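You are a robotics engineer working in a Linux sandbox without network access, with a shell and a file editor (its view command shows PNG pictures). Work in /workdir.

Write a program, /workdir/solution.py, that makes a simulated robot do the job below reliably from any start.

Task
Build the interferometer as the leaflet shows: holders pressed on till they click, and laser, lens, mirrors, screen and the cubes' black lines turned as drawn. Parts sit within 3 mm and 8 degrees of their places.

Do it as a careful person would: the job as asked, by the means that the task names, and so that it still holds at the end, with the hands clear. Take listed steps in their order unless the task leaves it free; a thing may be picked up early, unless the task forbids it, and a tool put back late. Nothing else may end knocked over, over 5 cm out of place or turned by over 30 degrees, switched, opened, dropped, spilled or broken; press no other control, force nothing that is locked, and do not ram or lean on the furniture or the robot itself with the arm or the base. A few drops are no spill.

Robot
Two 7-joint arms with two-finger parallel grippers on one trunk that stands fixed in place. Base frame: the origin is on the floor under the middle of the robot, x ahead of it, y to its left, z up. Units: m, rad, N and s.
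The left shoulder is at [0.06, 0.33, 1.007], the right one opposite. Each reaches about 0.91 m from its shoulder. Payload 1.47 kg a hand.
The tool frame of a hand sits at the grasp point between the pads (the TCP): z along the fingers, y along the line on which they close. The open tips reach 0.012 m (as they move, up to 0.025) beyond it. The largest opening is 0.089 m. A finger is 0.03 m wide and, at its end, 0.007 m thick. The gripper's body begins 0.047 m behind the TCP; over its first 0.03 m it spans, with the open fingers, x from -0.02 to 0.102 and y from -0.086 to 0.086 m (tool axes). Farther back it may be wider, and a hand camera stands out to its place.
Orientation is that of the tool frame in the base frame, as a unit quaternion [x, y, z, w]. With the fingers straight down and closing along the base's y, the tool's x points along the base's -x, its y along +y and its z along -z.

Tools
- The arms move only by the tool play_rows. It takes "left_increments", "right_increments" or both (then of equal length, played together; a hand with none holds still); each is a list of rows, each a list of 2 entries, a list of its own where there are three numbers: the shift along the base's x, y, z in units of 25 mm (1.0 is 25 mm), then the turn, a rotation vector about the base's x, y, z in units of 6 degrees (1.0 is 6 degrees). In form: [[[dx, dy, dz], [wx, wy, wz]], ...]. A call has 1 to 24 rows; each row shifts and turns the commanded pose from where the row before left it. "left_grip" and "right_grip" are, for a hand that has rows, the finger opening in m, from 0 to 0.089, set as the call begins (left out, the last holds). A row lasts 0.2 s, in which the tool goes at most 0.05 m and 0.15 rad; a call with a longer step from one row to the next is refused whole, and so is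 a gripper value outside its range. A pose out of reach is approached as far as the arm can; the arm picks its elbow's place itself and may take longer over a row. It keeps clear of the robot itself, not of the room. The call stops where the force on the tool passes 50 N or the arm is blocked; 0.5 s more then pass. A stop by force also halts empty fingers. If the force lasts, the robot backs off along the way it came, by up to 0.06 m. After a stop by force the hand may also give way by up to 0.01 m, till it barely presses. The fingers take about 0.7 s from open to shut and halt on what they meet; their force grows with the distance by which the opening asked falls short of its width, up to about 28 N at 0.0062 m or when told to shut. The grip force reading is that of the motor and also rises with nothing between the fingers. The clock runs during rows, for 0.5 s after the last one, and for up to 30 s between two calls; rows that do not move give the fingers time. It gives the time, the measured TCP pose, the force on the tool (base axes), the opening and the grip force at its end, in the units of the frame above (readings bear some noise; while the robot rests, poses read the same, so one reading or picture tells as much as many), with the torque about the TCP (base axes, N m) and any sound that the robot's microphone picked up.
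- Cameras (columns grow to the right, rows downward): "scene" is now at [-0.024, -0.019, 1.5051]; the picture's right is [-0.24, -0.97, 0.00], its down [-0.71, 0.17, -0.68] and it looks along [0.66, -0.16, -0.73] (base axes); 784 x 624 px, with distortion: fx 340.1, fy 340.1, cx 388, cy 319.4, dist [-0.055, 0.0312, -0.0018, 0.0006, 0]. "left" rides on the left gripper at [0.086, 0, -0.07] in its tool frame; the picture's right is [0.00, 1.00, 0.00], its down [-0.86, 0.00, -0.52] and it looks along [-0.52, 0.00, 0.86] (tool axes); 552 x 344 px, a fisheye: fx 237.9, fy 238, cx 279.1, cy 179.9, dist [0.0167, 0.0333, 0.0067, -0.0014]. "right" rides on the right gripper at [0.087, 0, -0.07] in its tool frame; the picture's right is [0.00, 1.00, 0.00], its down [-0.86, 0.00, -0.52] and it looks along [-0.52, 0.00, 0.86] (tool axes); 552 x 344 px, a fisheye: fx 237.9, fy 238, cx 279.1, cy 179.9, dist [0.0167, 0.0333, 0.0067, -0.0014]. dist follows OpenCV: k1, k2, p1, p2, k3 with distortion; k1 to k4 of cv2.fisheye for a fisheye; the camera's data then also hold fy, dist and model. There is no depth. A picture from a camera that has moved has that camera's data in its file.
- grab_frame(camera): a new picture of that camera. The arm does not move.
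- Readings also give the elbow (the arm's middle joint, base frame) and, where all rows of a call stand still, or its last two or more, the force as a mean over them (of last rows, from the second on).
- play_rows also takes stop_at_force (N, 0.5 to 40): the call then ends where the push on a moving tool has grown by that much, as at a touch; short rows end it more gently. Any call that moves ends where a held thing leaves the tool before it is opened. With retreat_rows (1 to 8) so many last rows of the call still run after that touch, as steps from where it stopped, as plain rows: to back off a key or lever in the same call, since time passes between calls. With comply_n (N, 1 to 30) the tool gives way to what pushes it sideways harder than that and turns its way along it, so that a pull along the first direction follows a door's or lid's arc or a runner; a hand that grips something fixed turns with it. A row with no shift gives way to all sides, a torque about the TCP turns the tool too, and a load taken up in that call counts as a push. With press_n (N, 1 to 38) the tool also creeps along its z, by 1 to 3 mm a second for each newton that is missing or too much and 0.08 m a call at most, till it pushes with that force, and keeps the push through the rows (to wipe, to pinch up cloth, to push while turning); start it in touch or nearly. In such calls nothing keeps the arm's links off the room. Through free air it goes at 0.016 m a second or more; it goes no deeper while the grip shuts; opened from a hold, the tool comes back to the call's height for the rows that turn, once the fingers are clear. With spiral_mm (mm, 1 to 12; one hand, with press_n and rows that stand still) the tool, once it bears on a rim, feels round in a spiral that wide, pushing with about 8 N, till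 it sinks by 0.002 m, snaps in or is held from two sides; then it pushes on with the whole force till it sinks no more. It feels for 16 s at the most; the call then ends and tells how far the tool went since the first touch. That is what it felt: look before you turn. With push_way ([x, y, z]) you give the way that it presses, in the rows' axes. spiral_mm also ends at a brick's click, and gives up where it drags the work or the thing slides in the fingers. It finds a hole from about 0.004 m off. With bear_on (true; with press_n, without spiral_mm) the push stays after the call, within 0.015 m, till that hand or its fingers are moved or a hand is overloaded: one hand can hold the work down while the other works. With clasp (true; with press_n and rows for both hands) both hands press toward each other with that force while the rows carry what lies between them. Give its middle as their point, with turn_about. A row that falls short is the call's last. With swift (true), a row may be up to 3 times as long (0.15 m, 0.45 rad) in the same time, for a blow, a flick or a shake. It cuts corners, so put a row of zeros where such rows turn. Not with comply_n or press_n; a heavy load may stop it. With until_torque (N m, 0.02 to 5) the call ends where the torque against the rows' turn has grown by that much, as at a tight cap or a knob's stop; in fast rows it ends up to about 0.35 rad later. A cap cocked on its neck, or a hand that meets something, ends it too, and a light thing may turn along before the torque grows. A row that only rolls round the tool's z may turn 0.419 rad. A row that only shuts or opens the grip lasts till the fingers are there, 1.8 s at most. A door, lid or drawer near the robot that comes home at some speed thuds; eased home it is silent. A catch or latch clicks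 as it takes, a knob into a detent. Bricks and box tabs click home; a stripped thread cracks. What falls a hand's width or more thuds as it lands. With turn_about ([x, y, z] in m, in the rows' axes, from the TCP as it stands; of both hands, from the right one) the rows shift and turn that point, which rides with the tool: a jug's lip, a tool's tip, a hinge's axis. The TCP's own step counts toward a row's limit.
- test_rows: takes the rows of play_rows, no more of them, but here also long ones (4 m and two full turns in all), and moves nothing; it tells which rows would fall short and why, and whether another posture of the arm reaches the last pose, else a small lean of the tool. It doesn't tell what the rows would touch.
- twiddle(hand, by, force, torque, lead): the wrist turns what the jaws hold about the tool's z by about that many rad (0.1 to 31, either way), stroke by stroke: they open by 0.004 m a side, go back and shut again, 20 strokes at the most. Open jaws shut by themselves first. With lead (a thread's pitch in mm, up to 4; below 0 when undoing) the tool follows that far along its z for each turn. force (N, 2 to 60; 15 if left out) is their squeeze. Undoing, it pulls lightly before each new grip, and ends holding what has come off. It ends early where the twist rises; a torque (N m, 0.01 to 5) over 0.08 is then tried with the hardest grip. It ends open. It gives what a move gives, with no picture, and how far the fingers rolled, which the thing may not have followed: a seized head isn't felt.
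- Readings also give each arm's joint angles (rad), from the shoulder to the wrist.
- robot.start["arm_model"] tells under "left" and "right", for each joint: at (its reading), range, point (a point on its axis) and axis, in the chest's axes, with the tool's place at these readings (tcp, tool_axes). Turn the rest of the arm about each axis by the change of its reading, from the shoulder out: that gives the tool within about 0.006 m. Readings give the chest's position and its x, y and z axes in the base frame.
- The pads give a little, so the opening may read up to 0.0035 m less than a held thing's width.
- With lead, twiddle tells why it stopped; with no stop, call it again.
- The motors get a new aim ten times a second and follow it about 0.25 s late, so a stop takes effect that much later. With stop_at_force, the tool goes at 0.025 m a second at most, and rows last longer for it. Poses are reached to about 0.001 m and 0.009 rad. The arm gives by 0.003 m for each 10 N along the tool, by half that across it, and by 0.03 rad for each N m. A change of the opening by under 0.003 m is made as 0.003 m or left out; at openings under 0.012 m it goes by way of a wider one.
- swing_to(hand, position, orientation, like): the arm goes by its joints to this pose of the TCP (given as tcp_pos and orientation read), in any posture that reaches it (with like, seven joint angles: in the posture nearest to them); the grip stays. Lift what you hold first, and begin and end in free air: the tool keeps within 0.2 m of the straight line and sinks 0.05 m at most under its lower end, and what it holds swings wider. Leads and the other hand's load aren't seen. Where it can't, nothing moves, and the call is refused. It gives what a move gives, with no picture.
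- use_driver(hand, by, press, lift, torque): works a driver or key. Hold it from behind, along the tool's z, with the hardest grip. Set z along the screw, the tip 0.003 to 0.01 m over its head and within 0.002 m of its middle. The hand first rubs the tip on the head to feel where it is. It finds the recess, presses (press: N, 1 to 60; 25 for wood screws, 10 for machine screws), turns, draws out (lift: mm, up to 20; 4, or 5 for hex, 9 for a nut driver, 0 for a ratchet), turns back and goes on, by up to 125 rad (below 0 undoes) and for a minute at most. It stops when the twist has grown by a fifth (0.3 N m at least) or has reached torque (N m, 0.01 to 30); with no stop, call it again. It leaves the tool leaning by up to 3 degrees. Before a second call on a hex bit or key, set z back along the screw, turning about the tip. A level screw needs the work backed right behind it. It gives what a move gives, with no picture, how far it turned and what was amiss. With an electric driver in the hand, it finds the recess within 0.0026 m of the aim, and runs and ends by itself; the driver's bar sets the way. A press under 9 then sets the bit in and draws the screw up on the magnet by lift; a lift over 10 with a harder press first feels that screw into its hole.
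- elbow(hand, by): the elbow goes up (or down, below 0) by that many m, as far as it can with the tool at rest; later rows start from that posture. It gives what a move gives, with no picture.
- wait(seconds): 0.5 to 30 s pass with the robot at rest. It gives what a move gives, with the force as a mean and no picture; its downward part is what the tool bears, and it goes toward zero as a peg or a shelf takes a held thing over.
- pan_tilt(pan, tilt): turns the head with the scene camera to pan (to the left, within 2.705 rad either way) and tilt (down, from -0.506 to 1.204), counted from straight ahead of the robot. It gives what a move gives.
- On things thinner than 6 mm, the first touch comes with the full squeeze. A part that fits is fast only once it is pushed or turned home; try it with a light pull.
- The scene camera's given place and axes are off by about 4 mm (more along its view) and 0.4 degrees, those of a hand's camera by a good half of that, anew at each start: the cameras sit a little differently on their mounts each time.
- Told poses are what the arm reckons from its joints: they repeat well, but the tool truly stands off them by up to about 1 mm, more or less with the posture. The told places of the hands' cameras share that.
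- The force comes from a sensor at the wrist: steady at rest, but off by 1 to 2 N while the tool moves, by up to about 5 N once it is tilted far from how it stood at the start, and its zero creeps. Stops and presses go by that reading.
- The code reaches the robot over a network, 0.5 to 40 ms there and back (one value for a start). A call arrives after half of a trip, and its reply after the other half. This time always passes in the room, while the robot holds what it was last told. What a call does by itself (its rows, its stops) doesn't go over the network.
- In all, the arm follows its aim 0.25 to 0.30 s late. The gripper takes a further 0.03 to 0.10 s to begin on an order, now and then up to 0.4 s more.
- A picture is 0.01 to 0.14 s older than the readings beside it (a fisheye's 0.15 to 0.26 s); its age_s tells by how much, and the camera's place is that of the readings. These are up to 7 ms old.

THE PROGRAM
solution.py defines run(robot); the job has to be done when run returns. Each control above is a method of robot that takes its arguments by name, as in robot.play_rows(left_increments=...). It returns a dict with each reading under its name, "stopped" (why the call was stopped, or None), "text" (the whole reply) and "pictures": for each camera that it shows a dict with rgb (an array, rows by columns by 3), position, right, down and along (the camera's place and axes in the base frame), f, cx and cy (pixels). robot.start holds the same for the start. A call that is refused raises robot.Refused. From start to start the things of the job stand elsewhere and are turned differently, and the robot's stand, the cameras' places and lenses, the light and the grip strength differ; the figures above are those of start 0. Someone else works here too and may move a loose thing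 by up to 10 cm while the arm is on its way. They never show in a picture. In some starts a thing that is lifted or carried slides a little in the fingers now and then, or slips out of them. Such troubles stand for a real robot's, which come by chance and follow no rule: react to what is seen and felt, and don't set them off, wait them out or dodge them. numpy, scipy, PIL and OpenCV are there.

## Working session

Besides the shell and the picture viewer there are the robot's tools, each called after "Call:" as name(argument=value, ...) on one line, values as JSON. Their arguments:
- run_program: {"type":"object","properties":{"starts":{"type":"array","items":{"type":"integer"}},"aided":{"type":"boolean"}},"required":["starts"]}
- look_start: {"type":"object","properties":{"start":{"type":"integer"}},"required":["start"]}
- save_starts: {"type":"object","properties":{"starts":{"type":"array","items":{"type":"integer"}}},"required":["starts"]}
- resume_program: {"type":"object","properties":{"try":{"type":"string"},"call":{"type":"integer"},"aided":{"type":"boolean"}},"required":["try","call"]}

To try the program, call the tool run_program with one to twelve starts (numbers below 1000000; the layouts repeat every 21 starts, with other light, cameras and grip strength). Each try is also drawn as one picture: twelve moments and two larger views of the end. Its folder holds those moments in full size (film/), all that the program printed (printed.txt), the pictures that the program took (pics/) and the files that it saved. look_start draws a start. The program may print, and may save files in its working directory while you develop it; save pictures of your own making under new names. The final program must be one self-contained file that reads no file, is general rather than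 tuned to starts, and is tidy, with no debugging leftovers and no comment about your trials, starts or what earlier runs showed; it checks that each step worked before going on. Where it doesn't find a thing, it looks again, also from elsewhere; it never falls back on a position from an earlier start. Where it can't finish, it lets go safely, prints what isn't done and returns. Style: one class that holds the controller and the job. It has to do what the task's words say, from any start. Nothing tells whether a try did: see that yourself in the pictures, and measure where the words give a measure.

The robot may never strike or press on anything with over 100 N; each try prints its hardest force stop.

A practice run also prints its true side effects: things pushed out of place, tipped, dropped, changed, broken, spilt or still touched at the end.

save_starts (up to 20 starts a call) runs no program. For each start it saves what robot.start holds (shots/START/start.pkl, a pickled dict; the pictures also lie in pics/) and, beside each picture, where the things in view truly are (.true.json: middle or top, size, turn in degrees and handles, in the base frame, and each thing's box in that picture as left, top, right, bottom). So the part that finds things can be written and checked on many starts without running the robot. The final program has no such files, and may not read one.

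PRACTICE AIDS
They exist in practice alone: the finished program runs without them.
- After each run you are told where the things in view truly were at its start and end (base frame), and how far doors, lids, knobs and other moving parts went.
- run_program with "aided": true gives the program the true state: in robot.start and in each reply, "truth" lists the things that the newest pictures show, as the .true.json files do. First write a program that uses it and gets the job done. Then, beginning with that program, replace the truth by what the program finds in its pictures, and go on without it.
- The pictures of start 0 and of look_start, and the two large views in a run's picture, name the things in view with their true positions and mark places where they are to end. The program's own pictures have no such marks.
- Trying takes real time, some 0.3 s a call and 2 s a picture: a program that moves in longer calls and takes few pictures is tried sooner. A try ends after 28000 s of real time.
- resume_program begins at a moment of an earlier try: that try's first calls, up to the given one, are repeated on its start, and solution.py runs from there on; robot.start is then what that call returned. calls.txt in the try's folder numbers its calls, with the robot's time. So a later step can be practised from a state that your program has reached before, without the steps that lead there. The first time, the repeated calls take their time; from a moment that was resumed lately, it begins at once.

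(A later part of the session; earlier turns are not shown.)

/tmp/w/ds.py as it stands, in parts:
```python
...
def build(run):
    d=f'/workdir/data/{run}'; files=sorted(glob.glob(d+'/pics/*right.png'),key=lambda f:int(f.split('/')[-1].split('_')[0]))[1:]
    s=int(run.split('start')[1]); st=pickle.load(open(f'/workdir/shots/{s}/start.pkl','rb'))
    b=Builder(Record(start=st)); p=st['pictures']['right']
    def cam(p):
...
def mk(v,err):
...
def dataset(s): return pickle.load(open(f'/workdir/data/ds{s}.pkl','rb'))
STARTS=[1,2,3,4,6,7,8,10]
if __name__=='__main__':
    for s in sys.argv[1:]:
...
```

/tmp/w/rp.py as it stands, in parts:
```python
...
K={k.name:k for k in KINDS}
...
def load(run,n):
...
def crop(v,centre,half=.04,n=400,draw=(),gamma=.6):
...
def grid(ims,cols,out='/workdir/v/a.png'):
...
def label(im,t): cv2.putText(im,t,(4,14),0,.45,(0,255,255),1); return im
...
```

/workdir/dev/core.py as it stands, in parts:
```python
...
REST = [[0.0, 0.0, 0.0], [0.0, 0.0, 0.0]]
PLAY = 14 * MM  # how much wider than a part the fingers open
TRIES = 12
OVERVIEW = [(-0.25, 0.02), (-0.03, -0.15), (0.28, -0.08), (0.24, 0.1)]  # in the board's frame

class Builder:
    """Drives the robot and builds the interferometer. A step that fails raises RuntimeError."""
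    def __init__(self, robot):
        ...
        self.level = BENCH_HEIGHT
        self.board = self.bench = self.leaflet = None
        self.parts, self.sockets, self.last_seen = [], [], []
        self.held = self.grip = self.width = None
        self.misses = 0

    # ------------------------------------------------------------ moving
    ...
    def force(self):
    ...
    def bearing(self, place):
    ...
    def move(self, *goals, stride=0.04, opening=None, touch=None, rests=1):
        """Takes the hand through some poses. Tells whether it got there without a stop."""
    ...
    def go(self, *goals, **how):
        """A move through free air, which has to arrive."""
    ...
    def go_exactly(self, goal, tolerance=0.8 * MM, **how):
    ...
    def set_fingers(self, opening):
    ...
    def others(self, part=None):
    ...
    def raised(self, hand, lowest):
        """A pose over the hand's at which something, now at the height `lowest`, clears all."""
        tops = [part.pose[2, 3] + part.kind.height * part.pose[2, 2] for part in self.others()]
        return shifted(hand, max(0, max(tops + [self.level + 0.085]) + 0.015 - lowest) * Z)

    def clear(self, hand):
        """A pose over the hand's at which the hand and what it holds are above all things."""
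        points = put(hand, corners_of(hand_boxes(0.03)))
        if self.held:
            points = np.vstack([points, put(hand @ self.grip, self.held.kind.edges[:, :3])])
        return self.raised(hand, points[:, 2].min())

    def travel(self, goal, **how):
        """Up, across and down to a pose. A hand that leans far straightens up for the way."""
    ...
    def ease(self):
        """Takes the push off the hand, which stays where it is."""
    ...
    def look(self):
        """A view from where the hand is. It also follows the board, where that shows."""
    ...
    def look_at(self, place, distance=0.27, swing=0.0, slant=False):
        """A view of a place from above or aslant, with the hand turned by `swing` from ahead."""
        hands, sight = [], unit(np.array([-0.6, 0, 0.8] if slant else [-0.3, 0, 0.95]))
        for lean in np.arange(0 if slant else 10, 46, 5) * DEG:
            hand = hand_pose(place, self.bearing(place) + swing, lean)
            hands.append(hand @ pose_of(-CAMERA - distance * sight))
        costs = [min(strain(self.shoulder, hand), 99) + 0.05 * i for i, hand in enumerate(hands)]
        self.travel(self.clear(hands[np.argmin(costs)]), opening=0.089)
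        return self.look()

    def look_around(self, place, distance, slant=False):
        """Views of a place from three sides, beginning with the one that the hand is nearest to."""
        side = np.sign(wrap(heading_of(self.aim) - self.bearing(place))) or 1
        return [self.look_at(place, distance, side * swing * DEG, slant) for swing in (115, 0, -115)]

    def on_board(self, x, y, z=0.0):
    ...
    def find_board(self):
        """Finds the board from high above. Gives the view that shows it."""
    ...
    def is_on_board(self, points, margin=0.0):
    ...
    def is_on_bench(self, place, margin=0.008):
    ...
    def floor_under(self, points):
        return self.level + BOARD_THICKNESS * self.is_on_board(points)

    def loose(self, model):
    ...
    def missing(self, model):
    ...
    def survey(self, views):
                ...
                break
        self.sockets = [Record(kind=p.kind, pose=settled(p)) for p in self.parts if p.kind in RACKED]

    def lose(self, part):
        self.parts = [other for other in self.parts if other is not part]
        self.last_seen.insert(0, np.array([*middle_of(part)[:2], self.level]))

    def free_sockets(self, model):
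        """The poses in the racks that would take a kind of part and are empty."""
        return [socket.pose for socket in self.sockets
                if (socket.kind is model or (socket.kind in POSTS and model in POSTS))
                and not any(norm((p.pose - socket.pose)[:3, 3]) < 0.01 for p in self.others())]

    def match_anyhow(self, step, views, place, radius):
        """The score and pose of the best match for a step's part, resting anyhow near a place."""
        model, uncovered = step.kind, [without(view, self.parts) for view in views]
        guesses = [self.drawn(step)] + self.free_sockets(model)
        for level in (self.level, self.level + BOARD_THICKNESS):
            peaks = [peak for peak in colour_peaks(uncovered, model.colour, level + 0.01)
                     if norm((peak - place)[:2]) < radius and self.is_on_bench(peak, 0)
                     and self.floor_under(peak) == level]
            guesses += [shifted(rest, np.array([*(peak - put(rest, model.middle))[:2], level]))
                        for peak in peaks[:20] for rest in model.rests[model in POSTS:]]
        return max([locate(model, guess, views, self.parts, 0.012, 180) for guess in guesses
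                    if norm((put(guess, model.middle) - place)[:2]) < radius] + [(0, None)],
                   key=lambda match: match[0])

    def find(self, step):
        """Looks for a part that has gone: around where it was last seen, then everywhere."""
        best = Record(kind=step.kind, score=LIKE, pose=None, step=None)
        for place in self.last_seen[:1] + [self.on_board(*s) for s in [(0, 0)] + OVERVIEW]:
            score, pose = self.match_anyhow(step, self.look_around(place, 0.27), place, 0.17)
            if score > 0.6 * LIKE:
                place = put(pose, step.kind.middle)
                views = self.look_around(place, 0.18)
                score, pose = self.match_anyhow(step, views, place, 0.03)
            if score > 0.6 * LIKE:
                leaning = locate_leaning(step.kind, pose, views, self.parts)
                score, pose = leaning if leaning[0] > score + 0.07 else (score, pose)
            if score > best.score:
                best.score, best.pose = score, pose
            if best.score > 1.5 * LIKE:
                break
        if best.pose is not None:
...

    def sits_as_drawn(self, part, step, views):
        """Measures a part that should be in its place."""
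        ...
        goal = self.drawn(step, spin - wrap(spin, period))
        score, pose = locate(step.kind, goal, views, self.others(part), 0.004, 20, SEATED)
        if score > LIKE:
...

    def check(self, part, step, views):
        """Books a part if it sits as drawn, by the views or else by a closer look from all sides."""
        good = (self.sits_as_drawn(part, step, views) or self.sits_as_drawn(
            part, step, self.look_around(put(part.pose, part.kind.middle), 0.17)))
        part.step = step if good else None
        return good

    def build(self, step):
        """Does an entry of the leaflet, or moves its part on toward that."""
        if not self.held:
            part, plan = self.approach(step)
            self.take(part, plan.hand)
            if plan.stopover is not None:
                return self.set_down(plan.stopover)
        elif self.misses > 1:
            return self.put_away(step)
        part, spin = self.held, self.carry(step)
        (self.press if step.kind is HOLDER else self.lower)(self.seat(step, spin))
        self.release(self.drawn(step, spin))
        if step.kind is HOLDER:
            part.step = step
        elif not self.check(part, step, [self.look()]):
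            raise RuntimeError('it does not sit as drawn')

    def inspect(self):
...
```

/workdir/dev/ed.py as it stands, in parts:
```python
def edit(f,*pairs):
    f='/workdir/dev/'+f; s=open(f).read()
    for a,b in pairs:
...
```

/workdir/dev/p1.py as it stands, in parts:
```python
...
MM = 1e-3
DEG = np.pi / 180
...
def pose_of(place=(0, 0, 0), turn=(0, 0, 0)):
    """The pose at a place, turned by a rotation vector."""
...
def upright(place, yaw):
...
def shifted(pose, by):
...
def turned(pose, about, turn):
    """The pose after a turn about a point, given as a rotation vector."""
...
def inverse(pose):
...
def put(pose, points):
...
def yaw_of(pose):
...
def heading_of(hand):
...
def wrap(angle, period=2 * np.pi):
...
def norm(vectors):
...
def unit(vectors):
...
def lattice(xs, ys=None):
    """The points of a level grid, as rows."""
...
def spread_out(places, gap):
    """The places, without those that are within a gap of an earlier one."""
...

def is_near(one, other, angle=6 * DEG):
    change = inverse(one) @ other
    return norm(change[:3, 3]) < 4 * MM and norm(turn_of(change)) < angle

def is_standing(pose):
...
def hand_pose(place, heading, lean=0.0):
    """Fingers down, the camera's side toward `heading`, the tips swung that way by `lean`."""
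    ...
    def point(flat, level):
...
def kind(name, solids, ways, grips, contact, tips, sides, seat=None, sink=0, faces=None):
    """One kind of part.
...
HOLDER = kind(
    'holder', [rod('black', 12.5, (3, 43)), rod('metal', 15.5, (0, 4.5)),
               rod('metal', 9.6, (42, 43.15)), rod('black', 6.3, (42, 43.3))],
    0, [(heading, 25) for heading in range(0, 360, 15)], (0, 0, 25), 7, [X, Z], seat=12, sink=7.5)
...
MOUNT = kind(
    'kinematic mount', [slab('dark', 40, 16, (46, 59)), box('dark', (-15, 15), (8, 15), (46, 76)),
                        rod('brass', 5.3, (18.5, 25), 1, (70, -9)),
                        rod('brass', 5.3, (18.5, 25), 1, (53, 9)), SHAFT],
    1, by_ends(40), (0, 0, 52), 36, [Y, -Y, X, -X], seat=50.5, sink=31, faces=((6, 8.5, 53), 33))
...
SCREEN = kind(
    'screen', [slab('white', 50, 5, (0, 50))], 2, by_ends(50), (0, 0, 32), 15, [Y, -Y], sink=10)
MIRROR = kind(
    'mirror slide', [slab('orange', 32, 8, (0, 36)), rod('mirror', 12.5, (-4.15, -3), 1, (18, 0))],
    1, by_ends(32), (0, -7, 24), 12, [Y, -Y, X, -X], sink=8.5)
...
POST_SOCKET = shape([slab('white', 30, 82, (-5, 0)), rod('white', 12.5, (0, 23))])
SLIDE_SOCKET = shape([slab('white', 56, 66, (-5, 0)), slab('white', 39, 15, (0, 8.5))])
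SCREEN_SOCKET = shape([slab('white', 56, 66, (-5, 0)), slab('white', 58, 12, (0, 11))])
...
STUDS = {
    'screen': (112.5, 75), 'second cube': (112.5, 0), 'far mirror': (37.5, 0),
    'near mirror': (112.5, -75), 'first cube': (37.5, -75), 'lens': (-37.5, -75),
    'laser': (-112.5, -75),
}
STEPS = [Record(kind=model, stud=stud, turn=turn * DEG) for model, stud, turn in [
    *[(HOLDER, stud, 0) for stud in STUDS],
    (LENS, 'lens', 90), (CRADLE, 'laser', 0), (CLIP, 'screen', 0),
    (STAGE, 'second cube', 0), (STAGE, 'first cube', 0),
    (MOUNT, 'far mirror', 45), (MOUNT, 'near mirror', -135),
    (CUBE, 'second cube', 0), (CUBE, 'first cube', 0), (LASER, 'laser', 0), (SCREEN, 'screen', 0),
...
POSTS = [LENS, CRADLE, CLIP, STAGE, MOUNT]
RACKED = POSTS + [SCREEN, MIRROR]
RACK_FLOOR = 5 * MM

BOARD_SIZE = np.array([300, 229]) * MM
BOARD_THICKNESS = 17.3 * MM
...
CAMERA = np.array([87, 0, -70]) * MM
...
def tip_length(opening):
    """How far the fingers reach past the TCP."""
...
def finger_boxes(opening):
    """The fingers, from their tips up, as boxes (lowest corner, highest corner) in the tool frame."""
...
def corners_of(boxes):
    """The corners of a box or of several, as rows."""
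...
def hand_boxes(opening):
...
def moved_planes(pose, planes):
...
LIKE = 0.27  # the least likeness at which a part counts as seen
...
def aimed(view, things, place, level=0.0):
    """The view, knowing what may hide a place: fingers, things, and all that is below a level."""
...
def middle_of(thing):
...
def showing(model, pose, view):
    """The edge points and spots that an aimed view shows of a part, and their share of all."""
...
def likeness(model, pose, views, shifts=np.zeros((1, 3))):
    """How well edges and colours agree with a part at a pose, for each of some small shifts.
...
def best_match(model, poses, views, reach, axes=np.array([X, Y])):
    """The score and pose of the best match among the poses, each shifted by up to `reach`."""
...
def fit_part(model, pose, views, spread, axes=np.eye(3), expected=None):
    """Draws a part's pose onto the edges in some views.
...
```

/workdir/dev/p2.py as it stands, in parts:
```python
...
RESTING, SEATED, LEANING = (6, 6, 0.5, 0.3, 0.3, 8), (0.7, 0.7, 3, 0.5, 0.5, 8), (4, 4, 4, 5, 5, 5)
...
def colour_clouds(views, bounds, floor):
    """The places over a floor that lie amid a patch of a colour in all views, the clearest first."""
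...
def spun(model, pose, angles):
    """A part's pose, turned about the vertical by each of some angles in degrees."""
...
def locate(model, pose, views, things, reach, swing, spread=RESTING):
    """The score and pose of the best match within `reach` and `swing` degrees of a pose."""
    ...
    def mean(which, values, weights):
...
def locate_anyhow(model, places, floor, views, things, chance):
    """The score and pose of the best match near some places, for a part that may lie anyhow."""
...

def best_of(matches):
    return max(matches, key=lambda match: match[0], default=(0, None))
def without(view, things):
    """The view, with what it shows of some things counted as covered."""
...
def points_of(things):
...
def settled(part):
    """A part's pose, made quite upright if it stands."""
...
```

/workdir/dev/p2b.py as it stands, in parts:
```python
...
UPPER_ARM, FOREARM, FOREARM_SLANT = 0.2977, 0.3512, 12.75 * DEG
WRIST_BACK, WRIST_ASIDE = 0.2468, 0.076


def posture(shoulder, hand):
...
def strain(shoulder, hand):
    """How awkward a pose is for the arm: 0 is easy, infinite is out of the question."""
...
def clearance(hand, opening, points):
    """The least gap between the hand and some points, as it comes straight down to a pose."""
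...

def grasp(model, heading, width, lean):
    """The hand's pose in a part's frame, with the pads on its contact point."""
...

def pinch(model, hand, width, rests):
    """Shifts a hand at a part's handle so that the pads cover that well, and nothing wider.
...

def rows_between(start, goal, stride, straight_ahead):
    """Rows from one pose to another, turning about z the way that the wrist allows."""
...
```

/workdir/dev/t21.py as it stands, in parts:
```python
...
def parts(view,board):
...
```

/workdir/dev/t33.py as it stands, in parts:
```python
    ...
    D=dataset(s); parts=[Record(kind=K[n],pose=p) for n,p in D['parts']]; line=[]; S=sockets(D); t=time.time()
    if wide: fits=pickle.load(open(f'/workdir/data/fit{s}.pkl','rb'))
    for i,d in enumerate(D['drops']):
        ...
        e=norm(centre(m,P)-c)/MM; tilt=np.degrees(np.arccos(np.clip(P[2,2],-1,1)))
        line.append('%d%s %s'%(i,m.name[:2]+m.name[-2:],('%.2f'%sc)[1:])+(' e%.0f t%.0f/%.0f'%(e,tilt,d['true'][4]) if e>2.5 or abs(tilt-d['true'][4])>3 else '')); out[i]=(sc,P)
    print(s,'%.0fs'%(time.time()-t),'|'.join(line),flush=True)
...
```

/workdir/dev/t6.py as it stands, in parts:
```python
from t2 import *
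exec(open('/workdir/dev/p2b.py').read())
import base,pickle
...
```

```bash
cd /workdir && cp dev/p3.py dev/old/p3_before_rewrite.py && cat > /tmp/e2.py <<'EOF'
import sys,re; sys.path.insert(0,'/workdir/dev')
from ed import edit
s=open('/workdir/dev/p3.py').read()
a=s.index("    def lose(self, part):"); b=s.index("    def sits_as_drawn(")
new='''    def lose(self, part):
        """Notes that a part has to be looked for."""
        self.parts = [other for other in self.parts if other is not part]
        self.lost.insert(0, part)

    def free_sockets(self, model):
        """The poses in the racks that would take a kind of part and are empty."""
        return [socket.pose for socket in self.sockets if socket.kind is SOCKETS.get(model.name)
                and not any(norm((p.pose - socket.pose)[:3, 3]) < 0.01 for p in self.others())]

    def match_anyhow(self, model, guesses, views, place, radius):
        """The score and pose of the best match near a place: at some guesses, or lying anyhow."""
        things = self.others() + self.sockets
        cloud = colour_clouds([without(view, self.others()) for view in views], model.colour,
                              self.level)
        cloud = cloud[norm((cloud - place)[:, :2]) < radius]
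        cloud = cloud[[self.is_on_bench(point, 0) for point in cloud]]
        matches = [locate(model, guess, views, self.others(), 0.01, 180) for guess in guesses
                   if norm((put(guess, model.middle) - place)[:2]) < radius]
        for middle in sorted(spread_out(cloud, 0.04), key=lambda point: norm(point - place))[:12]:
            near = cloud[norm(cloud - middle) < 0.04]
            matches.append(locate_anyhow(model, near, self.floor_under(near).min(), views, things,
                                         self.chance))
        return best_of((credit(model, pose, views, things), pose) for _, pose in matches)

    def examine(self, model, guesses, place):
        """Looks for a part around a place, and again from closer by where it lies off the middle."""
        for radius in (0.16, 0.04):
            score, pose = self.match_anyhow(model, guesses, self.look_around(place), place, radius)
            if score < 0.7 * LIKE or norm((put(pose, model.middle) - place)[:2]) < 0.03:
                break
            guesses, place = [pose], put(pose, model.middle)
        return score, pose

    def bench_spots(self, gap, margin):
        spots = lattice(np.arange(0.44, 0.95, gap), np.arange(-0.8, 0.3, gap)) + self.level * Z
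        return spots[[self.is_on_bench(spot, margin) for spot in spots]]

    def find(self, step):
        """Looks for a part that has gone: where it was last seen, then all over the table.

        Now and then, after several misses, it looks on past a match, which may be a false one.
        """
        model, best = step.kind, (LIKE, None)
        lost = [part for part in self.lost if part.kind is model]
        guesses = [part.pose for part in lost] + [self.drawn(step)] + self.free_sockets(model)
        places = [np.array([*middle_of(part)[:2], self.level + 0.02]) for part in lost]
        if not self.loose(model):
            nearest = (places or [self.board[:3, 3]])[0]
            spots = np.array(sorted(self.bench_spots(0.04, 0.06), key=lambda s: norm(s - nearest)))
            places += spread_out(spots, 0.17)[len(places[:1]):]
        for place in places:
            best = best_of([best, self.examine(model, guesses, place)])
            if best[0] > (2.2 if self.misses % 5 == 4 else 1.3) * LIKE:
                break
        if best[1] is not None:
            self.parts.append(Record(kind=model, score=best[0], pose=best[1], step=None))
            found = min(lost, key=lambda part: norm((part.pose - best[1])[:2, 3]), default=None)
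            self.lost = [part for part in self.lost if part is not found]

    # ------------------------------------------------------------ planning

    def stack(self, stud):
        """What has been built on a stud, from the holder up."""
        return sorted((part for part in self.parts if part.step and part.step.stud == stud),
                      key=lambda part: part.pose[2, 3])

    def undone(self):
        return [step for step in STEPS if not any(part.step is step for part in self.parts)]

    def drawn(self, step, spin=0.0):
        """The pose that the leaflet gives to a step's part, turned on by `spin`."""
        height = sum(below.kind.seat for below in STEPS[:STEPS.index(step)]
                     if below.stud == step.stud)
        place = self.on_board(*np.multiply(STUDS[step.stud], MM)) + height * Z
        return upright(place, yaw_of(self.board) + step.turn + spin)

    def obstacles(self, part):
        """Points on all that the hand must keep clear of while it handles a part."""
        rim = np.linspace(-1, 1, 61)[:, None, None] * np.array([X, X, Y, Y]) + [Y, -Y, X, -X]
        edge = put(self.board, rim.reshape(-1, 3) * [*BOARD_SIZE / 2, 0]) - 4 * MM * Z
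        racks = points_of(self.sockets)
        racks = racks[racks[:, 2] > self.level + RACK_FLOOR + 3 * MM]
        return np.vstack([self.leaflet, edge, racks, points_of(self.others(part))])

    def effort(self, pose, hold, points):
        """How hard it is to have a part at a pose with a hold, and to open the fingers there."""
        hand = pose @ hold.hand
        effort = max(strain(self.shoulder, h) for h in (hand, self.raised(hand, pose[2, 3])))
        if effort == np.inf:
            return effort
        corners = corners_of(hand_boxes(hold.opening))
        heights = put(hand, corners)[:, 2] - self.floor_under(put(hand, corners))
        if (heights < np.where(corners[:, 2] < -0.03, 5 * MM, -MM)).any():
            return np.inf
        own = norm((points - pose[:3, 3])[:, :2]) < 0.033
        own &= (points[:, 2] < pose[2, 3] + 0.032) & self.is_seated(pose)
        if clearance(hand, hold.width, points[own]) < 0.8 * MM:
            return np.inf
        gap = clearance(hand, hold.opening, points[~own])
        return np.inf if gap < 2 * MM else effort + (max(0, 12 * MM - gap) / (4 * MM)) ** 2

    def is_seated(self, pose):
        """Whether a part at a pose stands in a rack or on another part."""
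        return is_standing(pose) and pose[2, 3] > self.level + 3 * MM

    def best_spin(self, step, hold, points):
        """Of the turns that look as drawn, the one that is easiest to reach, after its effort."""
        return min((self.effort(self.drawn(step, spin), hold, points), spin)
                   for spin in np.linspace(0, 2 * np.pi, step.kind.ways or 12, endpoint=False))

    def easiest(self, holds, start, points, *tolls):
        """Holds on a part at a pose, the easiest first. After a miss, chance has a say in that."""
        return by_cost(holds, lambda hold: self.chance.uniform(0, self.misses),
                       lambda hold: self.effort(start, hold, points), *tolls)

    def plan_fit(self, step, start, points):
        """The best hold with which a part goes straight to its place, or None."""
        holds = []
        if is_standing(start):
            holds = grasps(step.kind)
        elif step.kind in POSTS:
            holds = pinches(step.kind, (start, self.drawn(step)), self.floor_under)
        return next(self.easiest(holds, start, points,
                                 lambda hold: self.best_spin(step, hold, points)[0]), None)

    def free_spots(self, points):
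        """Places on the table with room around them and in easy reach, the best first."""
        spots = self.bench_spots(0.02, 0.05)
        spots = spots[~self.is_on_board(spots, 0.04)]
        room = KDTree(points[:, :2]).query(spots[:, :2])[0]
        merit = np.minimum(room, 0.09) - 0.2 * np.abs(norm((spots - self.shoulder)[:, :2]) - 0.55)
        return spread_out(spots[np.argsort(-merit - (room > 0.05))], 0.06)[:6]

    def resting_places(self, step, points):
        """For each way that a step's part can rest, the poses in which it may be set down."""
        model, spots = step.kind, self.free_spots(points)
        for rest in model.rests:
            places = [shifted(rest, spot - put(rest, model.height / 2 * Z) * [1, 1, 0])
                      for spot in spots]
            if model in POSTS and is_standing(rest):
                sockets = sorted(self.free_sockets(model),
                                 key=lambda pose: norm(pose[:3, 3] - self.shoulder))
                places = [self.drawn(step)] + sockets[:3]
            yield [pose for place in places for angle in range(0, 360, 30)
                   for pose in [turned(place, put(place, model.height / 2 * Z), angle * DEG * Z)]]

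    def stopovers(self, holds, goals, points):
        """For each goal in reach, the best of some holds, with that goal as its stopover."""
        plans = [next(by_cost([changed(hold, stopover=goal) for hold in holds],
                              lambda hold: self.effort(hold.stopover, hold, points)), None)
                 for goal in goals]
        return list(filter(None, plans))

    def plan_from(self, step, start, points, stops):
        """The first hold on the best way of a part to its place with so many stopovers, or None."""
        def onward(hold):
            rest = self.plan_from(step, hold.stopover, points, stops - 1)
            return max(0, rest.cost - stops * STOPOVER_COST) if rest else np.inf

        if not stops:
            return self.plan_fit(step, start, points)
        plans = []
        for goals in self.resting_places(step, points):
            if stops > 1 or step.kind in POSTS or is_standing(goals[0]):
                holds = pinches(step.kind, (start, goals[0]), self.floor_under)
                holds = list(islice(self.easiest(holds, start, points), 24))
                plans += islice(by_cost(self.stopovers(holds, goals, points)), 12)
        return next(by_cost(plans, lambda hold: stops * STOPOVER_COST, onward), None)

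    def plan(self, part, step):
        """How to take a part: straight to its place, or first to where it can be taken better."""
        points, plans = self.obstacles(part), []
        for stops in range(4):
            if not any(plan.cost < (stops + 1) * STOPOVER_COST for plan in plans):
                plans += filter(None, [self.plan_from(step, settled(part), points, stops)])
        return next(by_cost(plans), None)

    def choose(self, step):
        """The part for a step and its hold: one on the board, else the farthest that is ready."""
        def rank(part):
            ready = is_standing(part.pose) and self.plan_fit(step, settled(part), self.obstacles(part))
            place = middle_of(part)
            return not self.is_on_board(place), not ready, -norm((place - self.shoulder)[:2])

        if self.missing(step.kind):
            self.find(step)
        for part in sorted(self.loose(step.kind), key=rank):
            hold = self.plan(part, step)
            if hold:
                return part, hold
        for part in self.loose(step.kind):
            self.lose(part)
        raise RuntimeError('none was found that can be taken')

    # ------------------------------------------------------------ handling

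    def above(self, part, hand):
        """The pose over a grasp in which the fingers just clear the part."""
        tips = put(hand, corners_of(finger_boxes(self.hold.width)))[:, 2].min()
        return shifted(hand, (points_of([part])[:, 2].max() + 0.018 - tips) * Z)

    def approach(self, step):
        """Chooses a part for a step and a hold, brings the open hand over it and measures it."""
        for _ in range(4):
            part, self.hold = self.choose(step)
            model, start, board = step.kind, settled(part), self.board
            self.travel(self.above(part, start @ self.hold.hand), opening=self.hold.opening)
            view, guesses, spread = self.look(), [part.pose], RESTING
            if model is MIRROR and is_standing(start):
                guesses = spun(model, start, (0, 180))
            if model is MOUNT and is_standing(start):
                spread = (6, 6, 0.5, 2, 0.5, 8)
            score, pose = best_of(locate(model, guess, [view], self.others(part), 0.008, 10, spread)
                                  for guess in guesses)
            if score < LIKE:
                break
            part.pose = pose
            if model is HOLDER and abs(start[2, 2]) > 0.99:
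                part.pose = shifted(start, (pose - start)[:3, 3])
            if is_near(start, settled(part)) and is_near(board, self.board, gap=0.01):
                return part
        self.lose(part)
        raise RuntimeError('it is not where it was')

    def is_gripping(self):
        return -4 * MM < self.reading['right_width'] - self.hold.width < 2.5 * MM

    def take(self, part):
        """Grips a part that lies under the open hand. The pads centre it and turn it square."""
        hand = settled(part) @ self.hold.hand
        self.go_exactly(self.above(part, hand), 2 * MM)
        if self.move(hand, stride=0.005, touch=6):
            self.go_exactly(hand, 1.2 * MM)
        if norm((self.hand() - hand)[:3, 3]) > 3.5 * MM:
            self.lose(part)
            raise RuntimeError('the fingers met something')
        grip = inverse(self.hand()) @ part.pose
        self.set_fingers(self.hold.width - 0.01)
        if not self.is_gripping():
            self.set_fingers(max(self.hold.opening, self.reading['right_width'] + 0.008))
            self.lose(part)
            raise RuntimeError('the grip is not as wide as the part')
        pads = grip @ self.hold.hand @ pose_of(0.012 * Z)
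        grip = turned(grip, pads[:3, 3], np.cross(pads[:3, 1], Y))
        self.held, self.grip, self.misses = part, shifted(grip, -pads[1, 3] * Y), 0

    def measure_grip(self, view):
        """Measures how the held part sits between the fingers, where it may have slid or swung."""
        model, expected, across = self.held.kind, view.hand @ self.grip, view.hand[:3, 1]
        ahead = unit(np.cross(across, Z))
        axes, pivot = np.c_[ahead, across, np.cross(ahead, across)], put(expected, model.contact)
        views = [aimed(view, self.others(), pivot)]
        poses = [shifted(turned(expected, pivot, angle * DEG * across), -4 * MM * Z)
                 for angle in range(-9, 10, 3)]
        slid = best_match(model, poses, views, 0.011, axes.T[2:])[1]
        slid = fit_part(model, slid, views, (1, 0.3, 2, 0.3, 2, 1), axes)
        kept = fit_part(model, expected, views, (0.7, 0.3, 0.7, 0.3, 0.7, 1), axes)
        kept_score, slid_score = (likeness(model, pose, views)[0] for pose in (kept, slid))
        if max(kept_score, slid_score) > LIKE:
            self.grip = inverse(view.hand) @ (slid if slid_score > kept_score + 0.1 else kept)
        self.held.pose = view.hand @ self.grip

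    def hand_for(self, pose, height=0.0):
        """The hand's pose that has the held part at some height over a pose."""
        return shifted(pose, height * Z) @ inverse(self.grip)

    def hover(self, pose):
        """Brings the held part over a pose and measures it there. Gives the view."""
        self.travel(self.hand_for(pose, self.held.kind.sink + 0.022), stride=0.03)
        if not self.is_gripping():
            raise RuntimeError('it has slipped out')
        view = self.look()
        self.measure_grip(view)
        return view

    def seat(self, step, spin):
        """The pose in which a step's part goes onto what stands on its stud."""
        goal, below = self.drawn(step, spin), self.stack(step.stud)
        if len(below) < 2:
            return goal
        post = below[-1]
        place = put(post.pose, post.kind.seat * Z)
        return upright((*place[:2], goal[2, 3]), yaw_of(goal) + self.askew(post))

    def askew(self, part):
        """How far a part is turned from the way that its step has it."""
        return wrap(yaw_of(part.pose) - yaw_of(self.drawn(part.step)), 2 * np.pi / part.kind.ways)

    def sees_seat(self, step, view):
        """Whether a view shows what is to bear the held part. It notes a post that has turned."""
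        below = self.stack(step.stud)
        if not below:
            return view.board is not None
        base = below[-1]
        things = self.others(base) + [self.held]
        score, pose = locate(base.kind, base.pose, [view], things, 0.002, 30, SEATED)
        if score > 1.5 * LIKE and base.kind.ways and not is_near(base.pose, pose, 3 * DEG):
            base.pose = pose
        return view.board is not None or score > 1.5 * LIKE

    def carry(self, step):
        """Brings the held part over its place and measures both. Gives the turn to put it in with."""
        for attempt in range(4):
            effort, spin = self.best_spin(step, self.hold, self.obstacles(self.held))
            if effort == np.inf:
                raise RuntimeError('it cannot be put in as it is held')
            seat = self.seat(step, spin)
            if not self.sees_seat(step, self.hover(seat)) and not attempt:
                self.find_board()
            elif is_near(seat, self.seat(step, spin)):
                return spin
        raise RuntimeError('it keeps moving')

    def short_of(self, pose):
        """How far the held part is above a pose."""
        if not self.is_gripping():
            raise RuntimeError('it has slipped out')
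        return (self.hand() - self.hand_for(pose))[2, 3]

    def touch_down(self, pose):
        """Lowers the held part to a pose, or a little past it. Tells whether it met something."""
        return not self.move(self.hand_for(pose, -8 * MM), stride=0.005, touch=4)

    def bear_down(self, by):
        """Pushes the held part down by a step. Tells whether the arm went on unstopped.

        The arm gives under load and would push outward, so the step leans toward the shoulder
        and follows the sideways force.
        """
        down = -Z - 0.3 * unit((self.aim[:3, 3] - self.shoulder) * [1, 1, 0])
        push = by * down + 0.15 * MM * self.force() * [1, 1, 0]
        return self.move(shifted(self.aim, push), stride=0.004)

    def click_on(self, pose):
        """Presses the held holder onto the stud at a pose. Tells whether it clicked."""
        self.touch_down(pose)
        unstopped = True
        while 'snap' not in self.reading['text']:
            if not unstopped or self.force()[2] > 43 or self.short_of(pose) < -0.018:
                return False
            unstopped = self.bear_down(7 * MM if self.force()[2] < 25 else 4 * MM)
        return True

    def sink_in(self, pose):
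        """Lowers the held part into its seat, pushing where it catches. Tells whether it is in."""
        slack = max(0.5 * self.held.kind.sink, 3 * MM)
        touched = self.touch_down(pose)
        for _ in range(6):
            short = self.short_of(pose)
            if short < 2 * MM or self.force()[2] > 12 or not self.bear_down(5 * MM):
                break
            if self.short_of(pose) < short - 2 * MM and self.force()[2] < 4:
                self.touch_down(pose)
        if not touched or self.short_of(pose) > slack:
            self.ease()
            self.measure_grip(self.look())
        return self.short_of(pose) < slack

    def insert(self, pose):
        """Puts the held part in at a pose, trying a little to each side where it will not go."""
        push = self.click_on if self.held.kind is HOLDER else self.sink_in
        for side in put(upright(0 * Z, heading_of(self.aim)), np.array([0 * X, X, -X, Y, -Y])):
            goal = shifted(pose, 2.5 * MM * side)
            self.go_exactly(self.hand_for(goal, self.held.kind.sink + 0.004), stride=0.01)
            if push(goal):
                return
            self.ease()
        raise RuntimeError('it does not go home')

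    def centre(self, pose):
        """Moves the seated part to the middle and the turn of a pose."""
        self.move(self.hand_for(pose, self.short_of(pose)), stride=0.006)

    def release(self, pose):
        """Lets go of the part that rests at a pose, and draws back."""
        part = self.held
        self.ease()
        self.set_fingers(self.hold.opening)
        self.held, part.pose = None, pose
        self.go(self.above(part, self.aim), stride=0.012, rests=3)

    def set_down(self, step, pose):
        """Sets the held part down, on the table or in a socket, to take it anew."""
        part, board = self.held, self.board
        self.hover(pose)
        if not is_near(board, self.board, gap=0.01):
            raise RuntimeError('the board has moved')
        if self.is_on_board(pose[:3, 3]):
            pose = upright(self.drawn(step)[:3, 3], yaw_of(pose))
        if self.is_seated(pose):
            self.insert(pose)
        else:
            self.go_exactly(self.hand_for(pose, 0.012))
            self.move(self.hand_for(pose, -0.02), stride=0.004, touch=3)
        self.release(pose)
        self.lose(part)

    def put_away(self, step):
        """Sets the held part down: standing or lying if it can be, else just as it hangs."""
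        points, plans = self.obstacles(self.held), []
        for goals in self.resting_places(step, points):
            plans += [changed(plan, cost=plan.cost + 5 * (not is_standing(goals[0])))
                      for plan in self.stopovers([self.hold], goals, points)]
        plan = next(by_cost(plans, lambda plan: self.chance.uniform(0, 2 * self.misses)), None)
        if plan and self.misses < 5:
            return self.set_down(step, plan.stopover)
        spot = self.chance.choice(self.free_spots(points)[:3])
        hand = hand_pose(spot, self.bearing(spot), 15 * DEG)
        return self.set_down(step, shifted(hand, (spot[2] - self.lowest(hand)) * Z) @ self.grip)

'''
s=s[:a]+new+s[b:]
open('/workdir/dev/p3.py','w').write(s)
edit('p3.py',
("""PLAY = 14 * MM  # how much wider than a part the fingers open
TRIES = 12
""","""TRIES = 25
STOPOVER_COST = 8
"""),
("""        self.parts, self.sockets, self.last_seen = [], [], []
        self.held = self.grip = self.width = None
        self.misses = 0
""","""        self.parts, self.sockets, self.lost = [], [], []
        self.held = self.hold = self.grip = None
        self.misses = 0
        self.chance = np.random.default_rng(0)
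"""),
("        self.board = self.bench = self.leaflet = None\n","        self.board = self.bench = None\n        self.leaflet = np.zeros((0, 3))\n"),
('''    def clear(self, hand):
        """A pose over the hand's at which the hand and what it holds are above all things."""
        points = put(hand, corners_of(hand_boxes(0.03)))
        if self.held:
            points = np.vstack([points, put(hand @ self.grip, self.held.kind.edges[:, :3])])
        return self.raised(hand, points[:, 2].min())
''','''    def lowest(self, hand):
        """The lowest height of the hand at a pose, with what it holds."""
        points = corners_of(hand_boxes(0.03))
        if self.held:
            points = np.vstack([points, put(self.grip, self.held.kind.corners)])
        return put(hand, points)[:, 2].min()

    def clear(self, hand):
        """A pose over the hand's at which the hand and what it holds are above all things."""
        return self.raised(hand, self.lowest(hand))
'''),
("        tops = [part.pose[2, 3] + part.kind.height * part.pose[2, 2] for part in self.others()]\n",
 "        tops = [part.pose[2, 3] + part.kind.height * max(0, part.pose[2, 2]) for part in self.others()]\n"),
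('''        hands, sight = [], unit(np.array([-0.6, 0, 0.8] if slant else [-0.3, 0, 0.95]))
        for lean in np.arange(0 if slant else 10, 46, 5) * DEG:
            hand = hand_pose(place, self.bearing(place) + swing, lean)
            hands.append(hand @ pose_of(-CAMERA - distance * sight))
        costs = [min(strain(self.shoulder, hand), 99) + 0.05 * i for i, hand in enumerate(hands)]
        self.travel(self.clear(hands[np.argmin(costs)]), opening=0.089)
        return self.look()

    def look_around(self, place, distance, slant=False):
        """Views of a place from three sides, beginning with the one that the hand is nearest to."""
        side = np.sign(wrap(heading_of(self.aim) - self.bearing(place))) or 1
        return [self.look_at(place, distance, side * swing * DEG, slant) for swing in (115, 0, -115)]
''','''        eye = pose_of(-CAMERA - distance * unit(np.array([-0.6, 0, 0.8] if slant else [-0.3, 0, 0.95])))
        inward, heading = unit((self.shoulder - place) * [1, 1, 0]), self.bearing(place) + swing
        stands = [Record(cost=30 * back + lean / 100,
                         hand=self.clear(hand_pose(place + back * inward, heading, lean * DEG) @ eye))
                  for back in np.arange(0, 0.4, 0.02) for lean in range(0 if slant else 10, 46, 5)]
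        stand = next(by_cost(stands, lambda stand: min(strain(self.shoulder, stand.hand), 99),
                             lambda stand: 99 * (clearance(stand.hand, 0.089, self.leaflet) < 0.03)))
        self.travel(stand.hand, opening=0.089)
        return self.look()

    def look_around(self, place):
        """Close views of a place, aslant from three sides and from above."""
        side = np.sign(wrap(heading_of(self.aim) - self.bearing(place))) or 1
        offset = self.chance.uniform(-25, 25)
        return [self.look_at(place, 0.19, (side * swing + offset) * DEG, slant)
                for swing, slant in ((115, True), (50, False), (0, True), (-115, True))]
'''),
('''        return self.level + BOARD_THICKNESS * self.is_on_board(points)
''','''        """The height of the table, the board or a rack's plate under some points."""
        floor = BOARD_THICKNESS * self.is_on_board(points)
        for socket in self.sockets:
            local = (points - socket.pose[:3, 3]) @ socket.pose[:3, :2]
            floor = np.maximum(floor, RACK_FLOOR * (np.abs(local) < -socket.kind.corners[0, :2]).all(-1))
        return self.level + floor
'''),
("""        self.sockets = [Record(kind=p.kind, pose=settled(p)) for p in self.parts if p.kind in RACKED]
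""","""        self.sockets = [self.socket_of(part) for part in self.parts if part.kind in RACKED]

    def socket_of(self, part):
        \"\"\"The socket in which a part stands. The racks lie about the same way as the board.\"\"\"
        yaw = yaw_of(self.board) + wrap(yaw_of(part.pose) - yaw_of(self.board), 90 * DEG)
        return Record(kind=SOCKETS[part.kind.name], pose=upright(part.pose[:3, 3], yaw))
"""),
("self.others(part), 0.004, 20, SEATED)","self.others(part), 0.002, 20, SEATED)"),
("self.look_around(put(part.pose, part.kind.middle), 0.17)))","self.look_around(put(part.pose, part.kind.middle))))"),
("""            part, plan = self.approach(step)
            self.take(part, plan.hand)
            if plan.stopover is not None:
                return self.set_down(plan.stopover)
""","""            self.take(self.approach(step))
            if self.hold.stopover is not None:
                return self.set_down(step, self.hold.stopover)
"""),
("""        (self.press if step.kind is HOLDER else self.lower)(self.seat(step, spin))
        self.release(self.drawn(step, spin))
        if step.kind is HOLDER:
            part.step = step
        elif not self.check(part, step, [self.look()]):
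            raise RuntimeError('it does not sit as drawn')
""","""        self.insert(self.seat(step, spin))
        if step.kind is HOLDER:
            part.step = step
            return self.release(self.drawn(step, spin))
        self.centre(self.drawn(step, spin))
        self.release(self.drawn(step, spin))
        if not self.check(part, step, [self.look()]):
            raise RuntimeError('it does not sit as drawn')
"""),
("""        part.step = step if good else None
        return good
""","""        part.step = step if good else None
        if not good:
            self.lose(part)
        return good
"""),
)
edit('p1.py',
("""def is_near(one, other, angle=6 * DEG):
    change = inverse(one) @ other
    return norm(change[:3, 3]) < 4 * MM and""","""def is_near(one, other, angle=6 * DEG, gap=4 * MM):
    change = inverse(one) @ other
    return norm(change[:3, 3]) < gap and"""),
("RACK_FLOOR = 5 * MM\n","""SOCKETS = {SCREEN.name: SCREEN_SOCKET, MIRROR.name: SLIDE_SOCKET,
           **{post.name: POST_SOCKET for post in POSTS}}
RACK_FLOOR = 5 * MM
"""))
s=open('/workdir/dev/p2b.py').read()
a=s.index("def grasp("); b=s.index("def pinch(")
s=s[:a]+'''def changed(record, **fields):
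    return Record(**{**vars(record), **fields})


def by_cost(options, *tolls):
    """The options that can be afforded, the cheapest first, with some tolls added to their cost.

    A toll is a function of an option, and is only worked out where it matters.
    """
    queue = sorted((option.cost, i, 0) for i, option in enumerate(options))
    while queue and queue[0][0] < np.inf:
        cost, i, paid = heapq.heappop(queue)
        if paid < len(tolls):
            heapq.heappush(queue, (cost + tolls[paid](options[i]), i, paid + 1))
        else:
            yield changed(options[i], cost=cost)


def holds_at(hand, width, cost):
    """The holds with the hand at a pose in a part's frame: opening amply, or just enough."""
    return [Record(hand=hand, width=width, opening=width + play, cost=cost + more, stopover=None)
            for play, more in ((14 * MM, 0), (7 * MM, 3))]


def grasps(model):
    """The holds on a standing part, with the pads on its contact point."""
    holds = []
    for lean in np.arange(0, 46, 2.5) * DEG:
        past = (model.contact[2] - model.tips - 15 * MM * np.sin(lean)) / np.cos(lean)
        for heading, width in model.grips:
            hand = hand_pose(model.contact, heading, lean) @ pose_of((past - tip_length(width)) * Z)
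            holds += holds_at(hand, width, lean / (8 * DEG))
    return holds


'''+s[b:]
a=s.index("def rows_between(")
s=s[:a]+'''def pinches(model, poses, floor_under):
    """The holds with which the hand comes from above at each of some poses of a part."""
    holds, ups = [], np.array(poses)[:, 2]
    for handle, width in model.handles:
        places = (poses @ handle)[:, :3, 3]
        depths = places[:, 2] - floor_under(places) - 0.3 * MM
        for hand in handle @ LEANS:
            _, across, along, _ = (ups @ hand).T
            if along.max() > -0.4 or np.abs(across).max() > 0.72:
                continue
            for limit in (17 * MM, 4 * MM):
                pose, margin = pinch(model, hand, width, list(zip(poses, np.minimum(depths, limit))))
                if margin > 0:
                    holds += holds_at(pose, width, 4 * MM / margin + 6 * sum(1 + along + abs(across)))
    return holds


'''+s[a:]
s=s.replace("WRIST_BACK, WRIST_ASIDE = 0.2468, 0.076\n","WRIST_BACK, WRIST_ASIDE = 0.2468, 0.076\nLEANS = np.array([hand_pose(0 * Z, 0, lean * DEG) for lean in range(0, 360, 6)])\n")
open('/workdir/dev/p2b.py','w').write(s)
edit('p2.py',
("def best_of(matches):",'''def credit(model, pose, views, things):
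    """A match's likeness, lessened where much of it would be hidden or inside other things."""
    sights = [aimed(view, things, put(pose, model.middle)) for view in views]
    shown = np.mean([showing(model, pose, view)[2] for view in sights])
    spots, inside = put(pose, model.spots[:, :3]), False
    for thing in things:
        planes = moved_planes(thing.pose, thing.kind.planes)
        inside |= (planes[..., :3] @ spots.T < planes[..., 3:] - 2 * MM).all(1).any(0)
    return likeness(model, pose, sights)[0] * min(1, shown / 0.7) * max(0, 1 - 5 * np.mean(inside))


def best_of(matches):'''))
EOF
python3 /tmp/e2.py && sh mk.sh && cat > dev/t40.py <<'EOF'
# finder through the Builder on the drop data set
from ds import *
import core
from t33 import centre
def builder(s):
    D=dataset(s); b=Builder(Record(start=pickle.load(open(f'/workdir/shots/{s}/start.pkl','rb'))))
    b.board,b.level,b.bench,b.leaflet=D['board'],D['level'],D['bench'],D['leaflet']
    b.parts=[Record(kind=K[n],pose=p,step=None,score=1) for n,p in D['parts']]
    b.sockets=[b.socket_of(p) for p in b.parts if p.kind in RACKED]
    return D,b
if __name__=='__main__':
  _c=core.credit; R=[]
  def credit(m,P,V,T):
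    c=_c(m,P,V,T); R.append((c,likeness(m,P,[aimed(v,T,put(P,m.middle)) for v in V])[0],P)); return c
  core.credit=credit
  for s in map(int,sys.argv[1:]):
    D,b=builder(s); line=[]; t=time.time(); fits=pickle.load(open(f'/workdir/data/fit{s}.pkl','rb')); out={}
    for i,d in enumerate(D['drops']):
        m=K[d['kind']]; own=min([p for p in b.parts if p.kind is m and not hasattr(p,'fell')],key=lambda p:norm((p.pose[:3,3]-d['place'])[:2])); b.lose(own)
        if not d['true']: continue
        V=[mk(v,D['err']) for v in d['views'][3:]]; c=np.array(d['true'][:3]); R.clear()
        sc,P=b.match_anyhow(m,b.free_sockets(m),V,c,.16)
        good=[r for r in R if norm(centre(m,r[2])-c)<.012]; bad=[r for r in R if norm(centre(m,r[2])-c)>=.035]
        g,f=[max(x,key=lambda r:r[0],default=(0,0,None)) for x in (good,bad)]; out[i]=(g,f)
        e=norm(centre(m,P)-c)/MM if P is not None else 99; tilt=np.degrees(np.arccos(np.clip(P[2,2],-1,1))) if P is not None else 0
        line.append('%d%s %.0f/%.0f'%(i,m.name[:2]+m.name[-2:],100*g[0],100*f[0])+('(%.0f)'%(100*g[1]) if g[1]-g[0]>.02 else '')+(' e%.0f t%.0f/%.0f'%(e,tilt,d['true'][4]) if e>3 or abs(tilt-d['true'][4])>4 else ''))
        if i in fits: b.parts.append(Record(kind=m,pose=fits[i][1],fell=1,step=None))
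    print(s,'%.0fs'%(time.time()-t),'|'.join(line),flush=True); pickle.dump(out,open(f'/workdir/data/false{s}.pkl','wb'))
EOF
export OMP_NUM_THREADS=1 OPENBLAS_NUM_THREADS=1; cd dev; (timeout 570 python3 t40.py 1 2 3 4 > /tmp/o1 2>&1 &) ; timeout 570 python3 t40.py 6 7 8 10 > /tmp/o2 2>&1; cat /tmp/o1 /tmp/o2
```

```text
1 293s 0lest 57/22|1lale 58/21|2scip 65/13|3cule 68/1 e3 t79/77|4cule 69/7|5kint 0/0 e99 t0/90|6kint 53/25|9laer 63/9|10scen 88/58|11mide 79/44|12mide 81/53
6 340s 0lest 59/17|1lale 60/31|2scip 66/18|3cule 69/2|4cule 53/13|5kint 53/21|6kint 61/14|9laer 65/13|10scen 76/60 e2 t86/94|11mide 77/41|12mide 82/48 e1 t85/90
7 206s 0lest 62/21(65)|1lale 59/13|2scip 62/12|3cule 61/0|5kint 64/23|8laer 68/8|9scen 89/59|10mide 81/47|11mide 79/45 e1 t73/103
```

```bash
cd /workdir/dev && export OMP_NUM_THREADS=1 OPENBLAS_NUM_THREADS=1; cat > t41.py <<'EOF'
from ds import *
ims=[]
for a in sys.argv[1:]:
    s,i=map(int,a.split(':')); D=dataset(s); d=D['drops'][i]
    g,f=pickle.load(open(f'/workdir/data/false{s}.pkl','rb'))[i]; m=K[d['kind']]; P=f[2]
    V=[mk(v,D['err']) for v in d['views'][3:]]
    print(a,'dist %.0f'%(norm(put(P,m.middle)-d['true'][:3])/MM),(put(P,m.middle)/MM).round(),['%.2f/%.2f'%(likeness(m,P,[aimed(v,[],put(P,m.middle))])[0],showing(m,P,aimed(v,[],put(P,m.middle)))[2]) for v in V])
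    v=max(V,key=lambda v:likeness(m,P,[aimed(v,[],put(P,m.middle))])[0]); ims.append(label(crop(v,put(P,m.middle),.06,260,[(m,P,(255,0,255))]),'%s %.2f'%(a,f[0])))
grid(ims,4)
EOF
python3 t41.py 1:10 1:11 1:12 6:1 6:10 6:12 7:9 7:10
```

```text
1:10 dist 104 [ 758. -525.  759.] ['0.49/1.00', '0.63/1.00', '0.65/0.76', '0.56/1.00']
1:11 dist 167 [ 574. -709.  798.] ['0.00/0.20', '0.46/1.00', '0.29/1.00', '0.58/1.00']
1:12 dist 155 [ 629. -766.  789.] ['0.67/0.73', '0.66/1.00', '0.35/1.00', '0.46/1.00']
6:1 dist 143 [739.  33. 762.] ['0.24/1.00', '0.41/0.54', '0.28/0.99', '0.38/0.64']
6:10 dist 78 [ 716. -550.  763.] ['0.67/1.00', '0.64/1.00', '0.42/1.00', '0.66/1.00']
6:12 dist 176 [ 495. -691.  748.] ['0.48/1.00', '0.45/1.00', '0.48/1.00', '0.51/0.80']
7:9 dist 64 [ 753. -535.  767.] ['0.62/1.00', '0.66/1.00', '0.51/1.00', '0.59/1.00']
7:10 dist 125 [ 549. -535.  847.] ['0.09/1.00', '0.90/0.52', '0.67/0.43', '0.22/1.00']
```

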